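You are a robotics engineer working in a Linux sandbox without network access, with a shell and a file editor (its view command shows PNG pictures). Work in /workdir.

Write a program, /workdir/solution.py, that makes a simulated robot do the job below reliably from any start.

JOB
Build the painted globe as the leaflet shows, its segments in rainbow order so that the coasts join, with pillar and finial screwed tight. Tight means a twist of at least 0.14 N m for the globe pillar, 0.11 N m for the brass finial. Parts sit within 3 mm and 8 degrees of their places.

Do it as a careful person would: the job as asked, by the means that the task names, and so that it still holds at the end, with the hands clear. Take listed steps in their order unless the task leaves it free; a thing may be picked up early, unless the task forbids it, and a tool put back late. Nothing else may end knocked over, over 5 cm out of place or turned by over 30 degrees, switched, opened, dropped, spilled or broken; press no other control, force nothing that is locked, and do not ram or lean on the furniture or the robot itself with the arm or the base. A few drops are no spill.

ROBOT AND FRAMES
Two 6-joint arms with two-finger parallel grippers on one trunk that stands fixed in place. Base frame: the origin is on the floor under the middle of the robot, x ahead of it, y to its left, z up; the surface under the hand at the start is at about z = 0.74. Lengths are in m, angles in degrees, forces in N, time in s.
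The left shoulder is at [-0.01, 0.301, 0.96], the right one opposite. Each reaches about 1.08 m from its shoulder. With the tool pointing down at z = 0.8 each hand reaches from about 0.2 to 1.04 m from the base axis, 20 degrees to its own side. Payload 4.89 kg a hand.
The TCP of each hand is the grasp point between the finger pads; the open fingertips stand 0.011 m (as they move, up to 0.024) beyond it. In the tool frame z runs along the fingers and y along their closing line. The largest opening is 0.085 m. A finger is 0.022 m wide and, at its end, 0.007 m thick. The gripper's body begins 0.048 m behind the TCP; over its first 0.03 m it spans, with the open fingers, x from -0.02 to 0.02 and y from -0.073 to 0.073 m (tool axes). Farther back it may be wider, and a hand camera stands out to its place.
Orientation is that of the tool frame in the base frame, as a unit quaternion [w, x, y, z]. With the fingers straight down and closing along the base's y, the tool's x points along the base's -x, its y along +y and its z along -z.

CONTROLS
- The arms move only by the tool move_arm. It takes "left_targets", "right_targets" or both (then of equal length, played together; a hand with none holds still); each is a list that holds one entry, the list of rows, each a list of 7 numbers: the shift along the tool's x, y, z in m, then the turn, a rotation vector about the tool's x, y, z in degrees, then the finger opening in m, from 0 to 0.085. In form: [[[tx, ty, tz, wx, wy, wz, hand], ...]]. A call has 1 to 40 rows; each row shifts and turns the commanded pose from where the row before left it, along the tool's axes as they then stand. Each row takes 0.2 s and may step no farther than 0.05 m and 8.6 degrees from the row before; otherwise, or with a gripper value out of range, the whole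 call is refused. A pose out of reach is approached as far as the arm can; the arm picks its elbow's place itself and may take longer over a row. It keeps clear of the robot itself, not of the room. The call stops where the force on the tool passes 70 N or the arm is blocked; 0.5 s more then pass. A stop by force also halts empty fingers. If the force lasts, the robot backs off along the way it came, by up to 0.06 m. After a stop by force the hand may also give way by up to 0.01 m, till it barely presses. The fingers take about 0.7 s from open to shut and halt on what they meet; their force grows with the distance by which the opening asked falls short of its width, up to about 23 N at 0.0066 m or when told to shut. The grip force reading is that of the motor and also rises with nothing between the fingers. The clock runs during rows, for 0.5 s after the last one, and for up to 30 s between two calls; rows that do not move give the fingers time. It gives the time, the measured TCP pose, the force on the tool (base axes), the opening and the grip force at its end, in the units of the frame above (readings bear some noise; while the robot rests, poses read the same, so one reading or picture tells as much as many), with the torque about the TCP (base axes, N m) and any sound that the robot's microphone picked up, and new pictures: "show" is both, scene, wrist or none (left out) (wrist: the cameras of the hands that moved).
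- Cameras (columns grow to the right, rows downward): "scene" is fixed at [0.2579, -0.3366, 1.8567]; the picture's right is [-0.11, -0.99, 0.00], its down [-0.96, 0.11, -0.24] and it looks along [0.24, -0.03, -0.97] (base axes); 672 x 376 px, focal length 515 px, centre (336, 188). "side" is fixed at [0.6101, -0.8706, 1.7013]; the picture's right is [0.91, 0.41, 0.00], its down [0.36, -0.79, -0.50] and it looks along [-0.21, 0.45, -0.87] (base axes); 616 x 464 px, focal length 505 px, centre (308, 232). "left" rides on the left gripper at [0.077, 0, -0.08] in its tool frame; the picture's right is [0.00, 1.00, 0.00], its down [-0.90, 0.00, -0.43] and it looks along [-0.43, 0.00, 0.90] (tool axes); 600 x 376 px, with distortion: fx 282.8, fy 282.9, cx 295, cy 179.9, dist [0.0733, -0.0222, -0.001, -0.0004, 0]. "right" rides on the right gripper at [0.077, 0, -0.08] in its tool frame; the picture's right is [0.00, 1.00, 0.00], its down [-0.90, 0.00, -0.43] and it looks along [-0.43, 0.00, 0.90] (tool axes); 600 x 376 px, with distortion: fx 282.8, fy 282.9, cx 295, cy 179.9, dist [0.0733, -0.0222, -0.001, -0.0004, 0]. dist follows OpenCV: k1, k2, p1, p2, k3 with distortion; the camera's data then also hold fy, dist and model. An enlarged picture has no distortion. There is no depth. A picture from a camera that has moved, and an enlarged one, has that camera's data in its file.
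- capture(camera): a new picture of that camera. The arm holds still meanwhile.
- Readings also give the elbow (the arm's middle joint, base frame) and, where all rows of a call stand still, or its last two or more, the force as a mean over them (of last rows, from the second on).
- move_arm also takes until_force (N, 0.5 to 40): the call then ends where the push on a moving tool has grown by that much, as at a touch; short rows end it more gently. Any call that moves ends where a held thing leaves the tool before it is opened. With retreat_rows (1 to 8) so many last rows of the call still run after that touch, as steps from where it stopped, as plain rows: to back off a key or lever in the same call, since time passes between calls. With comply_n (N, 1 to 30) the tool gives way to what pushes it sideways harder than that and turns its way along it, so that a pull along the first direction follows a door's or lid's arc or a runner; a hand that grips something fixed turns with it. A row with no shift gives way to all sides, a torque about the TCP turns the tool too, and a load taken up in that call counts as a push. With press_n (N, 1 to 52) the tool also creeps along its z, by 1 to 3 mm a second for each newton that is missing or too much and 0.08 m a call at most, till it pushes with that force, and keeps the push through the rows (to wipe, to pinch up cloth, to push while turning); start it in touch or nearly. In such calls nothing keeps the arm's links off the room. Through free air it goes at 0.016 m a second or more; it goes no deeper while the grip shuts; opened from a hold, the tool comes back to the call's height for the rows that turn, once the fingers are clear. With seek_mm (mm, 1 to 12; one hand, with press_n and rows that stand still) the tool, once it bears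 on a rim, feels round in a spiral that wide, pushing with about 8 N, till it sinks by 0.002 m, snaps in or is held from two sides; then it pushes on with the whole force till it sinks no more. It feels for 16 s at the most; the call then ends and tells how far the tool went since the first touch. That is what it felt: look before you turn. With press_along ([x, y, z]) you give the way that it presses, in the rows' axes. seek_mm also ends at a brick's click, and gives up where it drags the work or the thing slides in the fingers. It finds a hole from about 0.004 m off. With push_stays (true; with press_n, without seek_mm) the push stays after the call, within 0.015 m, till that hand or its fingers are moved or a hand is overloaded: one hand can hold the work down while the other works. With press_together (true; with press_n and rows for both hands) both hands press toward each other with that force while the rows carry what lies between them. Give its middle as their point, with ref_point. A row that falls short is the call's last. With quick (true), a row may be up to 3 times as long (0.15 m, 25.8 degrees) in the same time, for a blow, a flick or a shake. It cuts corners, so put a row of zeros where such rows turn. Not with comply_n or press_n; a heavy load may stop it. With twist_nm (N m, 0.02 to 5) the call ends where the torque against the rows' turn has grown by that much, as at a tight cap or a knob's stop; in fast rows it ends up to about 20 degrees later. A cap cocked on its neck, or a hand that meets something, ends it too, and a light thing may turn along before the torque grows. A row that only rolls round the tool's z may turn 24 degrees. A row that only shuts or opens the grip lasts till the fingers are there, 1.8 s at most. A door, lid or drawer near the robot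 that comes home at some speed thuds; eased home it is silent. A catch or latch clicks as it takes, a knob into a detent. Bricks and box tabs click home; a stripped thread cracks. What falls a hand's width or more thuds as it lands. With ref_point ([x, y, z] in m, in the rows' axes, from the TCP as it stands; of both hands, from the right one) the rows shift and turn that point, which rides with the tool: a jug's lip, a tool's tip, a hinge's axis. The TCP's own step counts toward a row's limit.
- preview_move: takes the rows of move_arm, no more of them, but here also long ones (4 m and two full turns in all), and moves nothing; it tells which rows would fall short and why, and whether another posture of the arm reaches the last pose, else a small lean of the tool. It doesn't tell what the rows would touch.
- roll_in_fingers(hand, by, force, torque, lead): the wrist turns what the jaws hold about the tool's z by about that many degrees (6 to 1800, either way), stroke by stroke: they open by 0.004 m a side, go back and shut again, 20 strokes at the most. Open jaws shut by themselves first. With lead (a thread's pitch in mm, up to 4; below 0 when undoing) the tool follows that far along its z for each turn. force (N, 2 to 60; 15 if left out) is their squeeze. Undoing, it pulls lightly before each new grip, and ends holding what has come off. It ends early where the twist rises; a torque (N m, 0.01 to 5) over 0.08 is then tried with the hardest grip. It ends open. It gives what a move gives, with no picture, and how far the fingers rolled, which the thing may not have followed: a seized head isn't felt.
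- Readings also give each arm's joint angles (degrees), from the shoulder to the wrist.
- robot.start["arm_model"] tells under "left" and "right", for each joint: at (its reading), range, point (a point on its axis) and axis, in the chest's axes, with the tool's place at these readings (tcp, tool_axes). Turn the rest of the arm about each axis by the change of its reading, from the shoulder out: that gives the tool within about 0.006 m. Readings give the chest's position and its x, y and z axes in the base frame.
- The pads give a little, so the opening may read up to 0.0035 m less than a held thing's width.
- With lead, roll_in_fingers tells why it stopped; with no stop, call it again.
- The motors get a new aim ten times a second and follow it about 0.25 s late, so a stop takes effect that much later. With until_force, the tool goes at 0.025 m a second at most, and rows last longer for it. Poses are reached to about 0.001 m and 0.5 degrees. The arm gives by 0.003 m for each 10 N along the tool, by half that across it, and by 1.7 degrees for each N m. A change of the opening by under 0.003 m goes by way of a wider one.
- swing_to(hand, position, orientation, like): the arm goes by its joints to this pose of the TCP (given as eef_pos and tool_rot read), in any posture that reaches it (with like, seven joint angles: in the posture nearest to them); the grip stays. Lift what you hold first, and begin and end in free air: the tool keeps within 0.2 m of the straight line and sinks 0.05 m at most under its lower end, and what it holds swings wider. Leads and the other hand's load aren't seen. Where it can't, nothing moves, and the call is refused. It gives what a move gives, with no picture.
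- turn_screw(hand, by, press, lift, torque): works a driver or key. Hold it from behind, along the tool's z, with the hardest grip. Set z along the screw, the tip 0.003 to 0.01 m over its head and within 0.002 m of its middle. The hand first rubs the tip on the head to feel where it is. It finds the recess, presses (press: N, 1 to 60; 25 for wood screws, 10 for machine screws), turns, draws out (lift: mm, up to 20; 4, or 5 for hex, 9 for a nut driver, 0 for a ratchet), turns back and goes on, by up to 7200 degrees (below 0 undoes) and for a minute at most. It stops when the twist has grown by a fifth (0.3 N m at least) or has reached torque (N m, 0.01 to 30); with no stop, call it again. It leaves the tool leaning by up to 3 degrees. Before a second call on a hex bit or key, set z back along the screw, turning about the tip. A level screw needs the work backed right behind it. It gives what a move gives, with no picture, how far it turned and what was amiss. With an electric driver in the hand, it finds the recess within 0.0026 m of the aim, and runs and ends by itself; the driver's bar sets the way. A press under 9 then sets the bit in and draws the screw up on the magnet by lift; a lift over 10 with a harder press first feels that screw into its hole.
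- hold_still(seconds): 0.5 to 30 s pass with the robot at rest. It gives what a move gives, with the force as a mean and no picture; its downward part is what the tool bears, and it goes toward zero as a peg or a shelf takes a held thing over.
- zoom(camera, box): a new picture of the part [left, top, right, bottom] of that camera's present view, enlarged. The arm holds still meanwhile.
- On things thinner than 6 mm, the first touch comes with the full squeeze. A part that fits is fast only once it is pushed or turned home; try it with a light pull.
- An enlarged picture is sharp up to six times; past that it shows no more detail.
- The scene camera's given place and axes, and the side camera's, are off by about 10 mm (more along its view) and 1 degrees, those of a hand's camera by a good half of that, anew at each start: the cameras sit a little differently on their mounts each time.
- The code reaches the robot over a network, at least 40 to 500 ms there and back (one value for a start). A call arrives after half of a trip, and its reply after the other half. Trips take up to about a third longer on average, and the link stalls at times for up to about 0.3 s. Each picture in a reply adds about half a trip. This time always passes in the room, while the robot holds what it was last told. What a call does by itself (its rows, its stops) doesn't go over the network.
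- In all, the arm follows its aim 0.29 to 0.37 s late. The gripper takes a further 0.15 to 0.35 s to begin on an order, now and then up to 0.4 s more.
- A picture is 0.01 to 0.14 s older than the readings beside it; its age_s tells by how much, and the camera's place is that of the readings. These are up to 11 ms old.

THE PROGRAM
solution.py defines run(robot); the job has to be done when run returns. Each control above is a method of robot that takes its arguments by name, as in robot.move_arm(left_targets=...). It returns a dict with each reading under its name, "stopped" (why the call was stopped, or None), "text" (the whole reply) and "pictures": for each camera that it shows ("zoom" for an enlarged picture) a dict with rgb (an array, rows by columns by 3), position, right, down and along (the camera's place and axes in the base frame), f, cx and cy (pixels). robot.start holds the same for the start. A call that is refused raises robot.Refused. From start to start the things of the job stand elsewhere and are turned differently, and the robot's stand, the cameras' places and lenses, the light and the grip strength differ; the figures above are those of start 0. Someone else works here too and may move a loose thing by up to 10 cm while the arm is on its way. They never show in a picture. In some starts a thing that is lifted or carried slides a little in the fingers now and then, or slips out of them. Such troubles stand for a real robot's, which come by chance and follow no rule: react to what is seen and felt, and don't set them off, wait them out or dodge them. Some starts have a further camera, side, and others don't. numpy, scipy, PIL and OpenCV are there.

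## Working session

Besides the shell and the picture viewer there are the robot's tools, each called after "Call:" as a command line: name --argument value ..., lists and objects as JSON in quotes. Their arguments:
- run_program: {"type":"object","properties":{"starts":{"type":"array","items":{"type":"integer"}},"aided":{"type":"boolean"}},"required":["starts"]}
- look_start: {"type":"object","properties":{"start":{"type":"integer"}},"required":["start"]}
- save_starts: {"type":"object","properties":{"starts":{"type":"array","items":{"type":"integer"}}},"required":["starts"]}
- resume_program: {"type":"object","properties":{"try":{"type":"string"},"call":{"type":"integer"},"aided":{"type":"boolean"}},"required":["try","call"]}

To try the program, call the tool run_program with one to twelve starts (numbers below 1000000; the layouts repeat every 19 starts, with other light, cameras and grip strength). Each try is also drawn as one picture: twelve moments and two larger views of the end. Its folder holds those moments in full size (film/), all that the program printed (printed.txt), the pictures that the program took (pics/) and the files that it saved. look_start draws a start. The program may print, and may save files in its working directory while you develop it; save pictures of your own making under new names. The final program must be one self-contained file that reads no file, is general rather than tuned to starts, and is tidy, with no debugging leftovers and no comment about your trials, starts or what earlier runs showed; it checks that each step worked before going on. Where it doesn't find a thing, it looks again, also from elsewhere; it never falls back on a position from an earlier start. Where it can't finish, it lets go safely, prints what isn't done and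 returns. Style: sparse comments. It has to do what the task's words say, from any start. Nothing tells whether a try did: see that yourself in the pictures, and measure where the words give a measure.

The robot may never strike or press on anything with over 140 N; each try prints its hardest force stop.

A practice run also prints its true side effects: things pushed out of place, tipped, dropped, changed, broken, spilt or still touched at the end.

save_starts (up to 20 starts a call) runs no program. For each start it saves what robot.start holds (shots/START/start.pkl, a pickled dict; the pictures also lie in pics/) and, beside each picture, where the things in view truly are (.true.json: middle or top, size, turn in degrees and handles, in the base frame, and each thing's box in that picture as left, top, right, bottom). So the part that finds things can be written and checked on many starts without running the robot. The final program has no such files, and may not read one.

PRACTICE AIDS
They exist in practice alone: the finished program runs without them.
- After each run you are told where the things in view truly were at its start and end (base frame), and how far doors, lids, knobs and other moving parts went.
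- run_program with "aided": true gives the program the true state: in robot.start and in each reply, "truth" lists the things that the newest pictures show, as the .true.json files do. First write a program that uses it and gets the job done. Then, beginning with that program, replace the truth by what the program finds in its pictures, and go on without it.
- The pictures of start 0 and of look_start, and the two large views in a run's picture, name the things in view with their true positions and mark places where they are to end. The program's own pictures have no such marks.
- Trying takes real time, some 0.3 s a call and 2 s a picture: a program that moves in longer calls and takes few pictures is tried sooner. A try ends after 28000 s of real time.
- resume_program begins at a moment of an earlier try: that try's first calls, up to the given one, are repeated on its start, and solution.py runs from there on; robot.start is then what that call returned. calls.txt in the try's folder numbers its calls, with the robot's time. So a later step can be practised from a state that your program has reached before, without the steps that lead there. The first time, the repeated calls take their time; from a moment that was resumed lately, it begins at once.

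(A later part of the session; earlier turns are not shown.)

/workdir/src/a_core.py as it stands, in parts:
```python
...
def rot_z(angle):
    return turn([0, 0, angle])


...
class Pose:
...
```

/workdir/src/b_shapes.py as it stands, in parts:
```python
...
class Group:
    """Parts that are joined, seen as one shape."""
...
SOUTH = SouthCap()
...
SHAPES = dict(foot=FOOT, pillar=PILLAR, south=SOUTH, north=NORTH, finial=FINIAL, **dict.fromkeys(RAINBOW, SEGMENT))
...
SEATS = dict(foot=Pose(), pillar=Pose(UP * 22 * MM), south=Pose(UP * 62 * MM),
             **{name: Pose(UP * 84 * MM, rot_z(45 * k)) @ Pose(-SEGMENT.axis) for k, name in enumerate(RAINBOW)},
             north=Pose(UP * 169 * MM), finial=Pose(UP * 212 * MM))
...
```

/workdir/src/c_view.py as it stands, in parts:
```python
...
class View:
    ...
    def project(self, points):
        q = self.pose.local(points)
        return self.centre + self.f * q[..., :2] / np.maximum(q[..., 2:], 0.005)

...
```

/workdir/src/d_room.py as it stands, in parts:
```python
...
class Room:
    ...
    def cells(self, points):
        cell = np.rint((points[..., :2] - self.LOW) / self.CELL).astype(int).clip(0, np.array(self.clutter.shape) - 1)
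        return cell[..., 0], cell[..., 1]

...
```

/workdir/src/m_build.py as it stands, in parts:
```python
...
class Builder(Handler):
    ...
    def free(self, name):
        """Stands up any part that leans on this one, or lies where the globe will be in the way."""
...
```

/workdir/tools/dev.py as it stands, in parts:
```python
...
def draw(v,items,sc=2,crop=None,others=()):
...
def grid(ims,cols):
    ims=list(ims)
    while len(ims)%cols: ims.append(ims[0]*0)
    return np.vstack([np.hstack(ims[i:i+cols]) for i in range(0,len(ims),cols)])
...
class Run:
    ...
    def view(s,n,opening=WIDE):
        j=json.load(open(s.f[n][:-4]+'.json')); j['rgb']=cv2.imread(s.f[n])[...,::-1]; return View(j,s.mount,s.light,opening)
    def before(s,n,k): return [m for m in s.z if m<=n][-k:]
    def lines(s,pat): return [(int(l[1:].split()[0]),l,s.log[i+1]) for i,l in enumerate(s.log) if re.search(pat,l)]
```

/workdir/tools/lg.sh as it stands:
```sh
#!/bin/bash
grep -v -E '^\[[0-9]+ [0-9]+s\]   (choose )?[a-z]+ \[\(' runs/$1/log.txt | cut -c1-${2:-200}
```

Call:
run_program --starts '[0,10,4,6,8,12,16,14]' --aided true

```text
start 0: the program ran to its end; ended at 970 s after 559 calls; force stops 0; side effects: none; picture: runs/024_start0/film.png
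truly, at the start (base frame, m): weighted globe foot middle [0.543, -0.27, 0.757], turned 86.0 degrees; south cap middle [0.389, -0.166, 0.793], turned 9.0 degrees; red globe segment middle [0.802, -0.016, 0.77], turned 96.0 degrees; orange globe segment middle [0.685, -0.66, 0.79], turned 39.0 degrees; yellow globe segment middle [0.375, -0.305, 0.79], turned 90.0 degrees; green globe segment middle [0.66, 0.062, 0.755], turned -146.0 degrees; teal globe segment middle [0.43, -0.652, 0.79], turned 77.0 degrees; blue globe segment middle [0.419, -0.059, 0.799], turned 177.0 degrees; purple globe segment middle [0.335, 0.033, 0.79], turned -58.0 degrees; pink globe segment middle [0.536, -0.666, 0.79], turned -74.0 degrees; north cap middle [0.403, -0.436, 0.761], turned -87.0 degrees; globe pillar middle [0.473, 0.039, 0.84], turned -34.0 degrees; brass finial middle [0.573, -0.143, 0.754], turned -143.0 degrees; drying board middle [0.497, -0.05, 0.749], turned -90.0 degrees; drying board middle [0.497, -0.55, 0.749], turned -90.0 degrees; green tree wheel middle [0.512, 0.15, 0.748], turned -163.0 degrees
truly, at the end (base frame, m): weighted globe foot middle [0.544, -0.27, 0.757], turned 84.0 degrees; south cap middle [0.459, -0.309, 0.772], turned 16.0 degrees; red globe segment middle [0.802, -0.016, 0.77], turned 96.0 degrees; orange globe segment middle [0.685, -0.66, 0.79], turned 39.0 degrees; yellow globe segment middle [0.375, -0.306, 0.79], turned 88.0 degrees; green globe segment middle [0.66, 0.062, 0.755], turned -146.0 degrees; teal globe segment middle [0.43, -0.652, 0.79], turned 77.0 degrees; blue globe segment middle [0.419, -0.059, 0.799], turned 177.0 degrees; purple globe segment middle [0.335, 0.033, 0.79], turned -58.0 degrees; pink globe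 segment middle [0.536, -0.666, 0.79], turned -74.0 degrees; north cap middle [0.403, -0.436, 0.761], turned -87.0 degrees; globe pillar middle [0.544, -0.27, 0.862], turned -28.0 degrees; brass finial middle [0.573, -0.143, 0.754], turned -143.0 degrees; leaflet middle [0.808, -0.304, 0.873], turned -78.0 degrees
Looking again: south has been moved
Looking again: south slipped out of the fingers
Looking again: south was not found
Looking again: south was not found
Looking again: south was not found
Not done: south, red, orange, yellow, green, teal, blue, purple, pink, north, finial

start 10: the program ran to its end; ended at 1984 s after 1129 calls; force stops 0; side effects: none; picture: runs/024_start10/film.png
truly, at the start (base frame, m): weighted globe foot middle [0.497, -0.25, 0.757], turned -90.0 degrees; south cap middle [0.398, -0.111, 0.793], turned -91.0 degrees; red globe segment middle [0.486, 0.031, 0.799], turned -79.0 degrees; orange globe segment middle [0.509, -0.463, 0.799], turned -20.0 degrees; yellow globe segment middle [0.343, -0.519, 0.799], turned -82.0 degrees; green globe segment middle [0.598, -0.09, 0.779], turned 159.0 degrees; teal globe segment middle [0.438, -0.632, 0.79], turned 143.0 degrees; blue globe segment middle [0.337, 0.15, 0.77], turned -152.0 degrees; purple globe segment middle [0.651, 0.087, 0.755], turned -9.0 degrees; pink globe segment middle [0.625, -0.253, 0.79], turned -51.0 degrees; north cap middle [0.373, -0.367, 0.761], turned -92.0 degrees; globe pillar middle [0.575, -0.134, 0.84], turned 132.0 degrees; brass finial middle [0.654, -0.414, 0.754], turned 33.0 degrees; drying board middle [0.506, 0.015, 0.749], turned -97.0 degrees; drying board middle [0.497, -0.5, 0.749], turned -90.0 degrees;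 black spacer middle [0.427, 0.18, 0.744], turned -180.0 degrees
truly, at the end (base frame, m): weighted globe foot middle [0.496, -0.249, 0.757], turned -93.0 degrees; south cap middle [0.495, -0.249, 0.855], turned -92.0 degrees; red globe segment middle [0.466, -0.276, 0.874], turned -137.0 degrees; orange globe segment middle [0.494, -0.288, 0.874], turned -92.0 degrees; yellow globe segment middle [0.522, -0.278, 0.874], turned -47.0 degrees; green globe segment middle [0.535, -0.25, 0.874], turned -2.0 degrees; teal globe segment middle [0.524, -0.222, 0.874], turned 43.0 degrees; blue globe segment middle [0.497, -0.209, 0.874], turned 88.0 degrees; purple globe segment middle [0.468, -0.22, 0.874], turned 133.0 degrees; pink globe segment middle [0.456, -0.248, 0.874], turned 178.0 degrees; north cap middle [0.495, -0.249, 0.931], turned -92.0 degrees; globe pillar middle [0.496, -0.249, 0.862], turned 138.0 degrees; brass finial middle [0.496, -0.249, 0.967], turned 37.0 degrees; leaflet middle [0.796, -0.271, 0.873], turned -90.0 degrees; drying board middle [0.497, -0.5, 0.749], turned -90.0 degrees
Looking again: teal slipped out of the fingers
Looking again: purple is not where it was
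The globe is built.

start 4: the program ran to its end; ended at 1651 s after 884 calls; force stops 0; side effects: none; picture: runs/024_start4/film.png
truly, at the start (base frame, m): weighted globe foot middle [0.497, -0.25, 0.757], turned -90.0 degrees; south cap middle [0.383, -0.114, 0.793], turned 94.0 degrees; red globe segment middle [0.5, 0.116, 0.77], turned -128.0 degrees; orange globe segment middle [0.579, -0.468, 0.799], turned -88.0 degrees; yellow globe segment middle [0.305, -0.588, 0.79], turned -59.0 degrees; green globe segment middle [0.608, -0.325, 0.79], turned 101.0 degrees; teal globe segment middle [0.638, -0.595, 0.79], turned -107.0 degrees; blue globe segment middle [0.388, 0.102, 0.79], turned 174.0 degrees; purple globe segment middle [0.726, 0.042, 0.79], turned -150.0 degrees; pink globe segment middle [0.486, -0.593, 0.79], turned -58.0 degrees; north cap middle [0.397, -0.37, 0.761], turned -90.0 degrees; globe pillar middle [0.391, -0.219, 0.84], turned -152.0 degrees; brass finial middle [0.399, -0.589, 0.754], turned -85.0 degrees; drying board middle [0.492, -0.489, 0.749], turned -91.0 degrees; drying board middle [0.497, 0.0, 0.749], turned -90.0 degrees; green tree wheel middle [0.512, 0.2, 0.748], turned -163.0 degrees
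truly, at the end (base frame, m): weighted globe foot middle [0.497, -0.249, 0.757], turned -96.0 degrees; south cap middle [0.498, -0.249, 0.855], turned 93.0 degrees; red globe segment middle [0.471, -0.278, 0.874], turned -132.0 degrees; orange globe segment middle [0.5, -0.288, 0.874], turned -87.0 degrees; yellow globe segment middle [0.527, -0.276, 0.874], turned -42.0 degrees; green globe segment middle [0.537, -0.247, 0.874], turned 3.0 degrees; teal globe segment middle [0.525, -0.219, 0.874], turned 48.0 degrees; blue globe segment middle [0.496, -0.209, 0.874], turned 92.0 degrees; purple globe segment middle [0.469, -0.222, 0.874], turned 138.0 degrees; pink globe segment middle [0.458, -0.251, 0.874], turned -177.0 degrees; north cap middle [0.498, -0.248, 0.931], turned -81.0 degrees; globe pillar middle [0.497, -0.249, 0.862], turned -151.0 degrees; brass finial middle [0.497, -0.249, 0.967], turned -82.0 degrees; leaflet middle [0.823, -0.263, 0.873], turned -75.0 degrees; drying board middle [0.492, -0.489, 0.749], turned -91.0 degrees
Looking again: green has been moved
The globe is built.

start 6: the program ran to its end; ended at 2245 s after 1215 calls; force stops 0; side effects: none; picture: runs/024_start6/film.png
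truly, at the start (base frame, m): weighted globe foot middle [0.533, -0.295, 0.757], turned -88.0 degrees; south cap middle [0.468, -0.152, 0.793], turned -3.0 degrees; red globe segment middle [0.587, -0.144, 0.79], turned -117.0 degrees; orange globe segment middle [0.712, -0.269, 0.79], turned -180.0 degrees; yellow globe segment middle [0.466, -0.566, 0.799], turned 20.0 degrees; green globe segment middle [0.495, 0.022, 0.79], turned 31.0 degrees; teal globe segment middle [0.716, -0.364, 0.79], turned 94.0 degrees; blue globe segment middle [0.462, 0.088, 0.771], turned -133.0 degrees; purple globe segment middle [0.813, -0.03, 0.79], turned -46.0 degrees; pink globe segment middle [0.469, -0.652, 0.79], turned 83.0 degrees; north cap middle [0.434, -0.433, 0.761], turned -88.0 degrees; globe pillar middle [0.411, -0.267, 0.84], turned 103.0 degrees; brass finial middle [0.733, -0.454, 0.754], turned -81.0 degrees; drying board middle [0.543, -0.037, 0.749], turned -92.0 degrees; drying board middle [0.547, -0.55, 0.749], turned -90.0 degrees; green tree wheel middle [0.562, 0.15, 0.748], turned -163.0 degrees
truly, at the end (base frame, m): weighted globe foot middle [0.533, -0.292, 0.757], turned -90.0 degrees; south cap middle [0.533, -0.292, 0.855], turned -10.0 degrees; red globe segment middle [0.5, -0.315, 0.874], turned -146.0 degrees; orange globe segment middle [0.526, -0.332, 0.874], turned -100.0 degrees; yellow globe segment middle [0.555, -0.325, 0.874], turned -56.0 degrees; green globe segment middle [0.572, -0.3, 0.874], turned -11.0 degrees; teal globe segment middle [0.566, -0.27, 0.874], turned 35.0 degrees; blue globe segment middle [0.54, -0.253, 0.874], turned 80.0 degrees; purple globe segment middle [0.511, -0.26, 0.874], turned 124.0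 degrees; pink globe segment middle [0.494, -0.285, 0.874], turned 169.0 degrees; north cap middle [0.533, -0.292, 0.931], turned -89.0 degrees; globe pillar middle [0.533, -0.292, 0.862], turned 108.0 degrees; brass finial middle [0.533, -0.292, 0.966], turned -82.0 degrees; leaflet middle [0.885, -0.309, 0.873], turned -85.0 degrees; drying board middle [0.547, -0.55, 0.749], turned -90.0 degrees
Looking again: red does not go into its place
Looking again: red does not go into its place
Looking again: red has been moved
The globe is built.

start 8: the program ran to its end; ended at 1925 s after 929 calls; force stops 0; side effects: none; picture: runs/024_start8/film.png
truly, at the start (base frame, m): weighted globe foot middle [0.497, -0.35, 0.757], turned -90.0 degrees; south cap middle [0.397, -0.23, 0.793], turned -90.0 degrees; red globe segment middle [0.493, -0.014, 0.79], turned -144.0 degrees; orange globe segment middle [0.588, -0.486, 0.77], turned -67.0 degrees; yellow globe segment middle [0.659, -0.397, 0.771], turned 144.0 degrees; green globe segment middle [0.362, -0.353, 0.79], turned -56.0 degrees; teal globe segment middle [0.494, -0.683, 0.79], turned 134.0 degrees; blue globe segment middle [0.464, -0.126, 0.799], turned 111.0 degrees; purple globe segment middle [0.707, -0.079, 0.79], turned -63.0 degrees; pink globe segment middle [0.385, -0.714, 0.79], turned 83.0 degrees; north cap middle [0.394, -0.489, 0.761], turned -89.0 degrees; globe pillar middle [0.604, -0.279, 0.84], turned -77.0 degrees; brass finial middle [0.53, -0.219, 0.754], turned 42.0 degrees; drying board middle [0.497, -0.1, 0.749], turned -90.0 degrees; black spacer middle [0.427, 0.08, 0.744], turned -180.0 degrees; green tree wheel middle [0.512, 0.1, 0.748],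 turned -163.0 degrees
truly, at the end (base frame, m): weighted globe foot middle [0.496, -0.341, 0.757], turned -139.0 degrees; south cap middle [0.496, -0.34, 0.855], turned -93.0 degrees; red globe segment middle [0.466, -0.367, 0.874], turned -137.0 degrees; orange globe segment middle [0.493, -0.38, 0.874], turned -92.0 degrees; yellow globe segment middle [0.522, -0.37, 0.874], turned -48.0 degrees; green globe segment middle [0.535, -0.342, 0.874], turned -3.0 degrees; teal globe segment middle [0.525, -0.314, 0.874], turned 43.0 degrees; blue globe segment middle [0.498, -0.301, 0.874], turned 87.0 degrees; purple globe segment middle [0.469, -0.311, 0.874], turned 132.0 degrees; pink globe segment middle [0.456, -0.338, 0.874], turned 176.0 degrees; north cap middle [0.495, -0.341, 0.931], turned -104.0 degrees; globe pillar middle [0.496, -0.341, 0.862], turned -124.0 degrees; brass finial middle [0.496, -0.341, 0.967], turned 43.0 degrees; drying board middle [0.497, -0.6, 0.749], turned -90.0 degrees
Looking again: yellow slipped out of the fingers
Looking again: north slipped out of the fingers
Looking again: finial slipped out of the fingers
The globe is built.

start 12: the program ran to its end; ended at 1293 s after 776 calls; force stops 0; side effects: none; picture: runs/024_start12/film.png
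truly, at the start (base frame, m): weighted globe foot middle [0.547, -0.35, 0.757], turned -90.0 degrees; south cap middle [0.447, -0.23, 0.793], turned -90.0 degrees; red globe segment middle [0.436, -0.118, 0.799], turned -10.0 degrees; orange globe segment middle [0.459, -0.673, 0.79], turned 147.0 degrees; yellow globe segment middle [0.425, -0.366, 0.79], turned 84.0 degrees; green globe segment middle [0.557, 0.008, 0.755], turned 7.0 degrees; teal globe segment middle [0.658, -0.403, 0.79], turned 4.0 degrees; blue globe segment middle [0.501, 0.001, 0.79], turned 60.0 degrees; purple globe segment middle [0.665, -0.222, 0.79], turned -173.0 degrees; pink globe segment middle [0.717, -0.689, 0.79], turned -21.0 degrees; north cap middle [0.456, -0.481, 0.761], turned -92.0 degrees; globe pillar middle [0.547, -0.195, 0.84], turned -18.0 degrees; brass finial middle [0.711, -0.307, 0.754], turned 41.0 degrees; drying board middle [0.547, -0.1, 0.749], turned -90.0 degrees; black spacer middle [0.477, 0.08, 0.744], turned -180.0 degrees; green tree wheel middle [0.562, 0.1, 0.748], turned -163.0 degrees
truly, at the end (base frame, m): weighted globe foot middle [0.546, -0.35, 0.757], turned -91.0 degrees; south cap middle [0.546, -0.351, 0.855], turned -93.0 degrees; red globe segment middle [0.516, -0.377, 0.874], turned -138.0 degrees; orange globe segment middle [0.544, -0.39, 0.874], turned -92.0 degrees; yellow globe segment middle [0.572, -0.38, 0.874], turned -47.0 degrees; green globe segment middle [0.585, -0.353, 0.874], turned -3.0 degrees; teal globe segment middle [0.575, -0.324, 0.874], turned 42.0 degrees; blue globe segment middle [0.548, -0.311, 0.874], turned 87.0 degrees; purple globe segment middle [0.519, -0.321, 0.874], turned 133.0 degrees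; pink globe segment middle [0.506, -0.349, 0.874], turned 177.0 degrees; north cap middle [0.546, -0.351, 0.931], turned -97.0 degrees; globe pillar middle [0.546, -0.35, 0.862], turned -13.0 degrees; brass finial middle [0.546, -0.35, 0.967], turned 45.0 degrees
Looking again: orange has been moved
The globe is built.

start 16: the program ran to its end; ended at 1183 s after 639 calls; force stops 0; side effects: none; picture: runs/024_start16/film.png
truly, at the start (base frame, m): weighted globe foot middle [0.588, -0.432, 0.757], turned -178.0 degrees; south cap middle [0.438, -0.165, 0.793], turned -89.0 degrees; red globe segment middle [0.536, 0.058, 0.79], turned 173.0 degrees; orange globe segment middle [0.763, -0.612, 0.79], turned -157.0 degrees; yellow globe segment middle [0.432, -0.643, 0.771], turned -111.0 degrees; green globe segment middle [0.552, -0.136, 0.776], turned -116.0 degrees; teal globe segment middle [0.513, -0.674, 0.79], turned -10.0 degrees; blue globe segment middle [0.47, -0.056, 0.799], turned 72.0 degrees; purple globe segment middle [0.604, -0.242, 0.79], turned -76.0 degrees; pink globe segment middle [0.502, -0.312, 0.79], turned -146.0 degrees; north cap middle [0.441, -0.424, 0.761], turned -88.0 degrees; globe pillar middle [0.701, -0.321, 0.84], turned -61.0 degrees; brass finial middle [0.538, -0.168, 0.754], turned 38.0 degrees; drying board middle [0.547, -0.05, 0.749], turned -90.0 degrees; black spacer middle [0.477, 0.13, 0.744], turned -180.0 degrees; green tree wheel middle [0.562, 0.15, 0.748], turned -163.0 degrees
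truly, at the end (base frame, m): weighted globe foot middle [0.575, -0.43, 0.757], turned 143.0 degrees; south cap middle [0.575, -0.43, 0.855], turned -91.0 degrees; red globe segment middle [0.546, -0.458, 0.874], turned -135.0 degrees; orange globe segment middle [0.574, -0.47, 0.874], turned -91.0 degrees; yellow globe segment middle [0.602, -0.459, 0.874], turned -47.0 degrees; green globe segment middle [0.552, -0.136, 0.776], turned -116.0 degrees; teal globe segment middle [0.513, -0.674, 0.79], turned -10.0 degrees; blue globe segment middle [0.47, -0.056, 0.799], turned 72.0 degrees; purple globe segment middle [0.604, -0.242, 0.79], turned -76.0 degrees; pink globe segment middle [0.502, -0.312, 0.79], turned -146.0 degrees; north cap middle [0.441, -0.424, 0.761], turned -88.0 degrees; globe pillar middle [0.575, -0.43, 0.862], turned -93.0 degrees; brass finial middle [0.538, -0.168, 0.754], turned 38.0 degrees; drying board middle [0.547, -0.05, 0.749], turned -90.0 degrees; leaflet middle [0.874, -0.227, 0.873], turned -81.0 degrees
Looking again: green has been moved
Looking again: green has been moved
Looking again: green has been moved
Looking again: green has been moved
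Looking again: green has been moved
Not done: green, teal, blue, purple, pink, north, finial

start 14: the program ran to its end; ended at 2654 s after 1357 calls; force stops 0; side effects: none; picture: runs/024_start14/film.png
truly, at the start (base frame, m): weighted globe foot middle [0.547, -0.3, 0.757], turned -90.0 degrees; south cap middle [0.439, -0.168, 0.793], turned -87.0 degrees; red globe segment middle [0.457, -0.04, 0.799], turned 149.0 degrees; orange globe segment middle [0.559, -0.468, 0.79], turned 2.0 degrees; yellow globe segment middle [0.41, -0.293, 0.79], turned 131.0 degrees; green globe segment middle [0.644, -0.179, 0.79], turned -44.0 degrees; teal globe segment middle [0.425, -0.615, 0.799], turned 25.0 degrees; blue globe segment middle [0.468, 0.058, 0.79], turned 59.0 degrees; purple globe segment middle [0.789, -0.006, 0.79], turned -132.0 degrees; pink globe segment middle [0.668, -0.296, 0.79], turned -112.0 degrees; north cap middle [0.441, -0.46, 0.761], turned -99.0 degrees; globe pillar middle [0.567, -0.183, 0.84], turned -88.0 degrees; brass finial middle [0.609, -0.404, 0.754], turned 96.0 degrees; drying board middle [0.575, -0.592, 0.749], turned -93.0 degrees; drying board middle [0.547, -0.05, 0.749], turned -90.0 degrees; black spacer middle [0.477, 0.13, 0.744], turned -180.0 degrees
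truly, at the end (base frame, m): weighted globe foot middle [0.545, -0.301, 0.757], turned -112.0 degrees; south cap middle [0.546, -0.301, 0.855], turned -92.0 degrees; red globe segment middle [0.516, -0.329, 0.874], turned -137.0 degrees; orange globe segment middle [0.544, -0.341, 0.874], turned -92.0 degrees; yellow globe segment middle [0.573, -0.331, 0.874], turned -47.0 degrees; green globe segment middle [0.585, -0.303, 0.874], turned -1.0 degrees; teal globe segment middle [0.575, -0.274, 0.874], turned 43.0 degrees; blue globe segment middle [0.547, -0.262, 0.874], turned 88.0 degrees; purple globe segment middle [0.519, -0.272, 0.874], turned 133.0 degrees; pink globe segment middle [0.656, -0.492, 0.79], turned -20.0 degrees; north cap middle [0.441, -0.46, 0.761], turned -99.0 degrees; globe pillar middle [0.545, -0.301, 0.862], turned -102.0 degrees; brass finial middle [0.609, -0.404, 0.754], turned 96.0 degrees; drying board middle [0.575, -0.592, 0.749], turned -93.0 degrees; leaflet middle [0.83, -0.297, 0.873], turned -92.0 degrees
Looking again: pink could not be stood up
Looking again: pink could not be stood up
Looking again: pink could not be stood up
Looking again: pink could not be stood up
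Looking again: pink could not be stood up
Not done: pink, north, finial
```

```bash
cd /workdir; echo == 0; grep -n -E "south|STOP|SOUND" runs/024_start0/log.txt | cut -c1-230 | tail -16; echo == 16; grep -n -A1 -E "(locate|hover|shift) green" runs/024_start16/log.txt | cut -c1-200 | head -14; echo == 14;  grep -n -E "(locate|hover|shift) pink|inspect purple|put down" runs/024_start14/log.txt | cut -c1-200 | head -14; grep -E "\] globe" runs/024_start14/log.txt | tail -1
```

```text
== 0
95:[303 503s]   south [([0.602, -0.052, 0.734], 8, 0.23), ([0.508, -0.051, 0.738], 3, 0.23)]
100:[340 580s]   choose south [([0.604, -0.056, 0.735], 9, 0.11), ([0.532, -0.036, 0.757], 34, 0.15), ([0.594, -0.07, 0.748], 25, 0.13)]
101:[349 597s]   choose south [([0.508, -0.052, 0.737], 4, 0.14), ([0.447, -0.051, 0.735], 3, 0.19), ([0.414, -0.056, 0.808], 109, 0.17)]
102:[358 615s]   choose south [([0.546, -0.045, 0.74], 1, 0.09), ([0.422, -0.041, 0.788], 75, 0.18), ([0.473, -0.064, 0.756], 39, 0.14)]
105:Looking again: south was not found
118:[413 697s]   south [([0.591, -0.052, 0.73], 2, 0.22), ([0.602, -0.054, 0.732], 7, 0.22)]
121:[431 744s]   choose south [([0.594, -0.054, 0.728], 2, 0.13), ([0.593, -0.063, 0.749], 29, 0.14), ([0.59, -0.046, 0.736], 1, 0.12)]
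122:[440 762s]   choose south [([0.515, -0.554, 0.734], 3, 0.08), ([0.622, -0.552, 0.793], 90, 0.14), ([0.587, -0.542, 0.744], 18, 0.1)]
123:[449 781s]   choose south [([0.479, -0.063, 0.736], 8, 0.13), ([0.45, -0.051, 0.733], 2, 0.17), ([0.508, -0.058, 0.736], 0, 0.13)]
126:Looking again: south was not found
139:[504 858s]   south [([0.493, -0.069, 0.735], 14, 0.21), ([0.516, -0.543, 0.747], 3, 0.21)]
142:[522 905s]   choose south [([0.491, -0.069, 0.739], 12, 0.1), ([0.611, -0.059, 0.796], 85, 0.17), ([0.454, -0.052, 0.733], 0, 0.16)]
143:[531 924s]   choose south [([0.516, -0.545, 0.742], 3, 0.09), ([0.412, -0.539, 0.776], 62, 0.12), ([0.424, -0.553, 0.787], 81, 0.12)]
144:[540 940s]   choose south [([0.66, -0.063, 0.797], 112, 0.11), ([0.56, -0.033, 0.747], 29, 0.14), ([0.511, -0.036, 0.802], 95, 0.14)]
147:Looking again: south was not found
148:Not done: south, red, orange, yellow, green, teal, blue, purple, pink, north, finial
== 16
105:[361 692s] locate green 3 0.72 [551.77 -86.2  763.73] 65.9
106-      vs truth [-0.5 -0.  -1.1] yaw 0.3 tilt 65.9 66 [0.724, 0.829]
107:[362 692s] shift green tool tilt 48 20 [ 0.65 -0.16  0.74] 0 [ -10.02    2.42   47.66 -120.82] [12.08 19.99 -0.71 -1.96]
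108:[365 699s] hover green [0. 0. 0.] 0.0 lean 20 contact 0.01 0.0248
109-Looking again: green has been moved
--
122:[430 814s] locate green 3 0.72 [551.38 -85.89 763.95] 66.1
123-      vs truth [-0.9  0.2 -1.1] yaw 0.0 tilt 66.1 66 [0.724, 0.829]
124:[431 814s] shift green tool tilt 48 20 [ 0.65 -0.16  0.74] 0 [ -10.07    2.54   47.83 -120.92] [12.09 19.99 -0.73 -2.02]
125:[434 824s] hover green [0. 0. 0.] 0.0 lean 20 contact 0.01 0.0248
126-Looking again: green has been moved
--
139:[498 936s] locate green 3 0.7 [551.05 -86.6  762.89] 65.5
140-      vs truth [-1.2 -0.4 -1.6] yaw 0.6 tilt 65.5 66 [0.724, 0.829]
== 14
47:[142 312s] locate pink 3 0.78 [ 671.12 -286.13  739.23] 0.1
49:[143 312s] shift pink tool tilt 0 0 [ 0.65 -0.49  0.74] 0 [  0.5    0.    -0.   112.78] [-19.63  -0.    -0.     0.37]
50:[146 323s] hover pink [0.28 0.29 0.14] 0.91 lean 0 contact 0.011 0.0248
54:[155 345s] put down [0.4 0.3 0.4] -0.18108644211889402
155:[535 1111s] inspect purple [ 0.2  -0.38  0.06] [-0.05  0.16  0.43] 0.93
157:[544 1128s] locate pink 3 0.86 [ 642.1  -486.32  739.3 ] 0.1
159:[545 1128s] shift pink tool tilt 0 0 [ 0.65 -0.49  0.74] 0 [-19.73  -0.    -0.     0.16] [-19.63  -0.    -0.     0.37]
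160:[548 1134s] hover pink [0.81 0.16 0.11] 0.96 lean 0 contact 0.011 0.0248
164:[557 1152s] put down [-0.1  0.1  0.1] 0.0556004065964677
165:[568 1172s] locate pink 3 0.86 [ 642.69 -486.08  739.42] 0.2
167:[569 1172s] shift pink tool tilt 0 0 [ 0.65 -0.49  0.74] 0 [-19.69  -0.    -0.     0.28] [-19.63  -0.    -0.     0.37]
168:[572 1178s] hover pink [ 0.17  0.06 -0.01] 0.96 lean 0 contact 0.011 0.0248
172:[581 1198s] put down [ 0.4  0.3 -0.2] -0.17726587620325862
173:[592 1217s] locate pink 3 0.85 [ 644.35 -485.56  739.34] 0.2
[1236 2427s] globe [0.15 0.06 0.  ] 0.0 0.76 [ 544.86 -300.46  739.38] -137.2
```

```bash
cd /workdir; echo == 6; tools/lg.sh 024_start6 170 | grep -v PREVIEW | sed -n '/inspect pillar/,/inspect red/p' | grep -v -E "leaflet|survey" | head -75
```

```text
== 6
[193 363s] inspect pillar [-0.04 -0.02 -0.28] [0.02 0.07 0.  ] 0.96
      vs truth [ 0.1  1.  -0.4] yaw 0.0 tilt 0.1 0 [0.762, 0.963]
[202 378s] locate south 3 0.92 [ 468.72 -151.73  739.5 ] 0.1
      vs truth [ 0.7  0.3 -0.5] yaw -0.2 tilt 0.1 0 [0.74, 0.846]
[205 384s] hover south [0.07 0.23 0.4 ] 0.95 lean 0 contact 0.011 0.032
[207 389s] grip 0.0167 [ 0.2 -0.1 -1. ] [-1.37  0.31 -0.18]
[211 397s] in hand south [ 0.04  0.16 -0.41] [ 0.33 -0.17 -0.92] 0.95 (0, 0)
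      vs truth [0.8 1.2 0.3] yaw -0.2 tilt 0.4 0 [0.979, 1.086]
[212 397s] line up [0.22 0.13 0.  ] 0.0 0.94
[225 428s] sink 0.2 [ 0.39 -0.62 -0.1 ] [-1.17 -3.05  1.52] [0.4  0.28]
[236 446s] globe [-0.09  0.09  0.  ] 0.0 0.78 [ 533.1 -292.8  739.9] 0.0
[236 446s] inspect south [-0.26  0.41 -0.05] [-0.01  0.03 -2.88] 0.97
      vs truth [ 0.9  0.6 -0.2] yaw 0.1 tilt 0.0 0 [0.802, 0.908]
[245 462s] locate red 3 0.87 [ 592.5  -134.39  739.46] 0.1
      vs truth [ 0.7  0.3 -0.5] yaw 0.1 tilt 0.1 0 [0.74, 0.84]
[248 468s] hover red [ 0.11  0.37 -0.21] 0.95 lean 0 contact 0.0105 0.0248
[250 473s] grip 0.0109 [ 0.3 -0.1 -0.2] [0.36 1.22 0.07]
[255 482s] in hand red [ 0.07  0.13 -0.35] [ 0.38 -0.42 -0.  ] 0.96 (0, 0)
      vs truth [ 0.9  1.1 -0.6] yaw 0.1 tilt 0.6 0 [0.863, 0.963]
[256 482s] line up [0.67 0.26 0.  ] 3.4 0.86
[265 501s] sink 8.8 [-0.15 -0.85 -0.1 ] [ 0.01 -0.07  1.07] [0.53 0.29]
[268 505s] in hand red [-0.01  0.03 -0.02] [-0.1  -0.03 -0.05] 0.94 (0, 0)
      vs truth [ 0.3  0.3 -0.3] yaw -0.6 tilt 0.2 0 [0.863, 0.964]
[269 505s] line up [-0.11 -0.21  0.  ] 1.3 0.81
[273 515s] sink 8.9 [ 0.36  0.2  -0.8 ] [-0.19  0.04  0.61] [0.42 0.08]
[276 519s] in hand red [-0.01 -0.02  0.07] [-0.08 -0.05 -0.  ] 0.96 (0, 0)
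      vs truth [ 1.3  0.8 -0. ] yaw -0.6 tilt 0.3 0 [0.863, 0.964]
[277 519s] line up [-0.1 -0.   0. ] 3.3 0.82
[282 531s] sink 8.5 [ 0.24  0.34 -1.3 ] [-0.48 -0.15  0.69] [1.35 0.36]
[285 535s] in hand red [ 0.02  0.03 -0.09] [-0.05 -0.03 -0.05] 0.96 (0, 0)
      vs truth [ 0.8  0.6 -0.6] yaw 0.4 tilt 0.2 0 [0.864, 0.964]
[286 535s] line up [0.37 0.14 0.  ] 3.9 0.83
[292 551s] sink 8.7 [ 0.04  0.28 -0.5 ] [-0.39  0.26  1.28] [0.8  0.99]
[295 555s] in hand red [-0.01 -0.02  0.11] [-0.16 -0.11 -0.03] 0.97 (0, 0)
      vs truth [ 1.4  0.3 -0.8] yaw 0.4 tilt 0.1 0 [0.864, 0.964]
[296 555s] line up [-0.13 -0.18  0.  ] 1.8 0.8
[303 573s] sink 8.8 [-0.07 -0.42 -0.2 ] [0.75 0.11 0.81] [-0.31  1.31]
[306 577s] in hand red [ 0. -0. -0.] [-0.02 -0.05 -0.02] 0.95 (0, 0)
      vs truth [0.6 0.4 0. ] yaw -0.5 tilt 0.1 0 [0.865, 0.966]
[307 577s] line up [0.15 0.03 0.  ] -2.1 0.86
[312 590s] sink 8.7 [ 1.74  0.18 -1.3 ] [ 2.69 -0.6   1.06] [-0.45 -0.22]
[315 594s] in hand red [-0.02  0.    0.05] [0.04 0.05 0.  ] 0.96 (0, 0)
      vs truth [ 0.5  0.7 -1.2] yaw -0.5 tilt 0.1 0 [0.864, 0.965]
[316 594s] line up [-0.24 -0.05  0.  ] 3.8 0.87
[326 617s] sink 8.7 [-0.64  0.06 -1.2 ] [0.7  0.26 0.91] [-0.73 -0.96]
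[329 621s] in hand red [ 0.04  0.01 -0.06] [ 0.01 -0.11 -0.07] 0.96 (0, 0)
      vs truth [ 0.8  0.6 -0.3] yaw -0.1 tilt 0.1 0 [0.864, 0.964]
[330 621s] line up [0.22 0.3  0.  ] 2.6 0.78
[340 640s] sink 8.5 [ 0.12 -0.4  -0.1 ] [-0.2  -0.04  1.15] [ 0.88 -0.29]
Looking again: red does not go into its place
[403 764s] globe [-0.13  0.12  0.  ] -5.7 0.87 [ 533.32 -292.29  739.9 ] -140.6
[412 778s] locate red 3 0.85 [ 576.92 -660.75  739.67] 0.0
      vs truth [-0.   1.  -0.3] yaw -0.2 tilt 0.0 0 [0.74, 0.84]
[415 784s] hover red [ 0.41 -0.27 -0.11] 0.96 lean 0 contact 0.0105 0.0248
[417 789s] grip 0.0104 [ 0.  -0.9 -0.1] [-0.05  0.23  0.36]
[422 799s] in hand red [-0.37  0.09 -0.09] [ 0.13 -0.33  0.29] 0.96 (0, 0)
      vs truth [ 0.5  0.4 -0.9] yaw 0.0 tilt 0.4 0 [0.862, 0.962]
[423 799s] line up [0.46 0.16 0.  ] 3.9 0.79
[428 812s] sink 8.6 [ 0.43 -0.27 -1.1 ] [0.43 0.05 0.72] [-0.01 -0.61]
[431 816s] in hand red [-0.03  0.06  0.07] [ 0.    0.05 -0.07] 0.96 (0, 0)
      vs truth [ 0.5  1.2 -0.3] yaw -0.6 tilt 0.2 0 [0.863, 0.964]
[432 816s] line up [0.07 0.   0.  ] 1.8 0.86
[437 828s] sink 8.5 [ 1.21 -0.34 -1.  ] [0.23 0.09 0.96] [ 0.11 -0.01]
[440 832s] in hand red [ 0.01  0.02 -0.01] [ 0.   -0.05 -0.03] 0.97 (0, 0)
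      vs truth [ 0.8  0.5 -0.2] yaw -0.1 tilt 0.1 0 [0.864, 0.965]
[441 832s] line up [ 0.06 -0.16  0.  ] 2.4 0.85
[450 852s] sink 8.6 [-0.63  0.37  0.3 ] [-0.34  0.26  0.83] [1.19 0.28]
[453 855s] in hand red [ 0.02 -0.02 -0.02] [-0.07 -0.04 -0.  ] 0.96 (0, 0)
      vs truth [ 1.   0.8 -0.6] yaw -0.4 tilt 0.1 0 [0.864, 0.964]
[454 855s] line up [-0.01  0.04  0.  ] -2.8 0.83
[464 875s] sink 8.8 [-0.57 -0.01  0.1 ] [ 0.15 -0.    1.05] [1.62 1.16]
[467 879s] in hand red [-0.01  0.02 -0.02] [-0.01  0.   -0.01] 0.96 (0, 0)
      vs truth [ 1.3  0.6 -0.1] yaw -0.3 tilt 0.1 0 [0.863, 0.964]
[468 879s] line up [ 0.4  -0.11  0.  ] -0.1 0.85
[474 895s] sink 8.5 [-0.63 -0.09  0.4 ] [0.37 0.04 1.23] [-0.27  1.37]
```

```bash
cd /workdir; export OMP_NUM_THREADS=1 OPENBLAS_NUM_THREADS=1; cat > t14.py <<'E'
exec(open('tools/dev.py').read())
r=Run('024_start6'); ims=[]
G=Group([(SHAPES[n],SEATS[n]) for n in ('foot','pillar','south')])
for n,yaw in ((256,222),(286,222),(423,219.4)):
    v=r.view(n,.011); g=Pose([.5335,-.2926,.7399],rot_z(yaw))
    im=draw(v,[(SOUTH,g@SEATS['south'])],1); print(im.shape); ims.append(cv2.resize(im,(520,int(520*im.shape[0]/im.shape[1])))[:600])
h=min(i.shape[0] for i in ims)
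cv2.imwrite('o.png',np.hstack([i[:h] for i in ims]))
E
python t14.py; grep -h -B3 "line up" runs/02[234]*/log.txt | grep -A2 "in hand red" | grep "line up" | awk '{print $(NF-1)}' | tr '\n' ' '
```

```text
(377, 600, 3)
(377, 600, 3)
(377, 600, 3)
-0.0 2.4 0.0 1.0 1.5 -0.0 2.0 0.1 0.1 -0.0 0.1 2.5 0.1 -0.1 0.6 0.1 0.2 -0.0 0.7 3.4 1.3 3.3 3.9 1.8 -2.1 3.8 2.6 3.9 1.8 2.4 -2.8 -0.1 2.7 -1.6 2.2 -1.4 -2.1 
```

View /workdir/o.png

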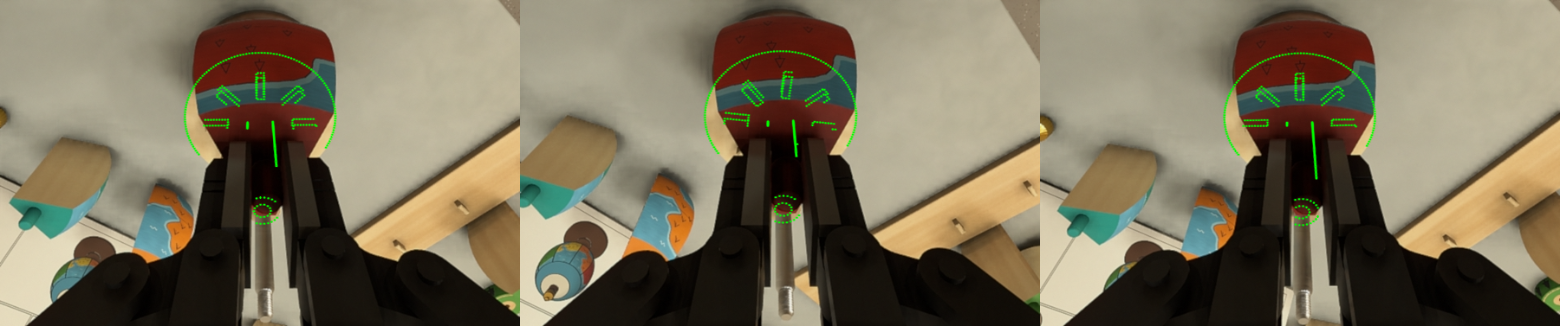

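```bash
cd /workdir; export OMP_NUM_THREADS=1 OPENBLAS_NUM_THREADS=1; grep -n -E "STOP|hover south|grip 0.01|survey" runs/024_start0/log.txt | cut -c1-220 | tail -8; cat > t14.py <<'E'
exec(open('tools/dev.py').read())
r=Run('024_start16'); ims=[cv2.resize(r.view(n).rgb[...,::-1],(400,280)) for n in r.before(365,4)]
r=Run('024_start0'); n=r.lines('survey')[-1][0]; c=np.array([.459,-.309,.772]); k=0
for m in r.before(n,18):
    v=r.view(m); at=v.project(c)
    if v.free[v.cells(c)] and k<8: k+=1; ims.append(cv2.resize(cv2.getRectSubPix(v.rgb[...,::-1].copy(),(200,140),tuple(map(float,at))),(400,280),interpolation=cv2.INTER_CUBIC))
cv2.imwrite('o.png',grid(ims,4))
E
python t14.py
```

```text
57:[184 315s] hover south [-0.04  0.4  -0.03] 0.08 lean 0 contact 0.011 0.032
61:[221 365s] survey 18 2603 [-3.53 -4.92 -0.69] [ 0.55 -0.17  0.08]
78:[260 441s] hover south [0.01 0.18 0.25] 0.94 lean 0 contact 0.011 0.032
79:[262 445s] grip 0.0179 [-0.5  0.4 -0.2] [ 0.23  0.83 -0.38]
81:[265 450s] STOP stopped in row 10 (right hand): the held thing left the tool; the commanded pose is now the measured [-1.9 -0.3  0.1] [ 0.43 -0.21  0.98]
85:[303 503s] survey 18 2184 [-4.06 -3.95 -1.73] [ 0.6  -0.12  0.1 ]
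108:[413 697s] survey 18 1949 [-4.67 -3.45 -3.68] [ 0.54 -0.06  0.03]
129:[504 858s] survey 18 2666 [-3.77 -3.98 -1.81] [ 0.61 -0.15  0.05]
```

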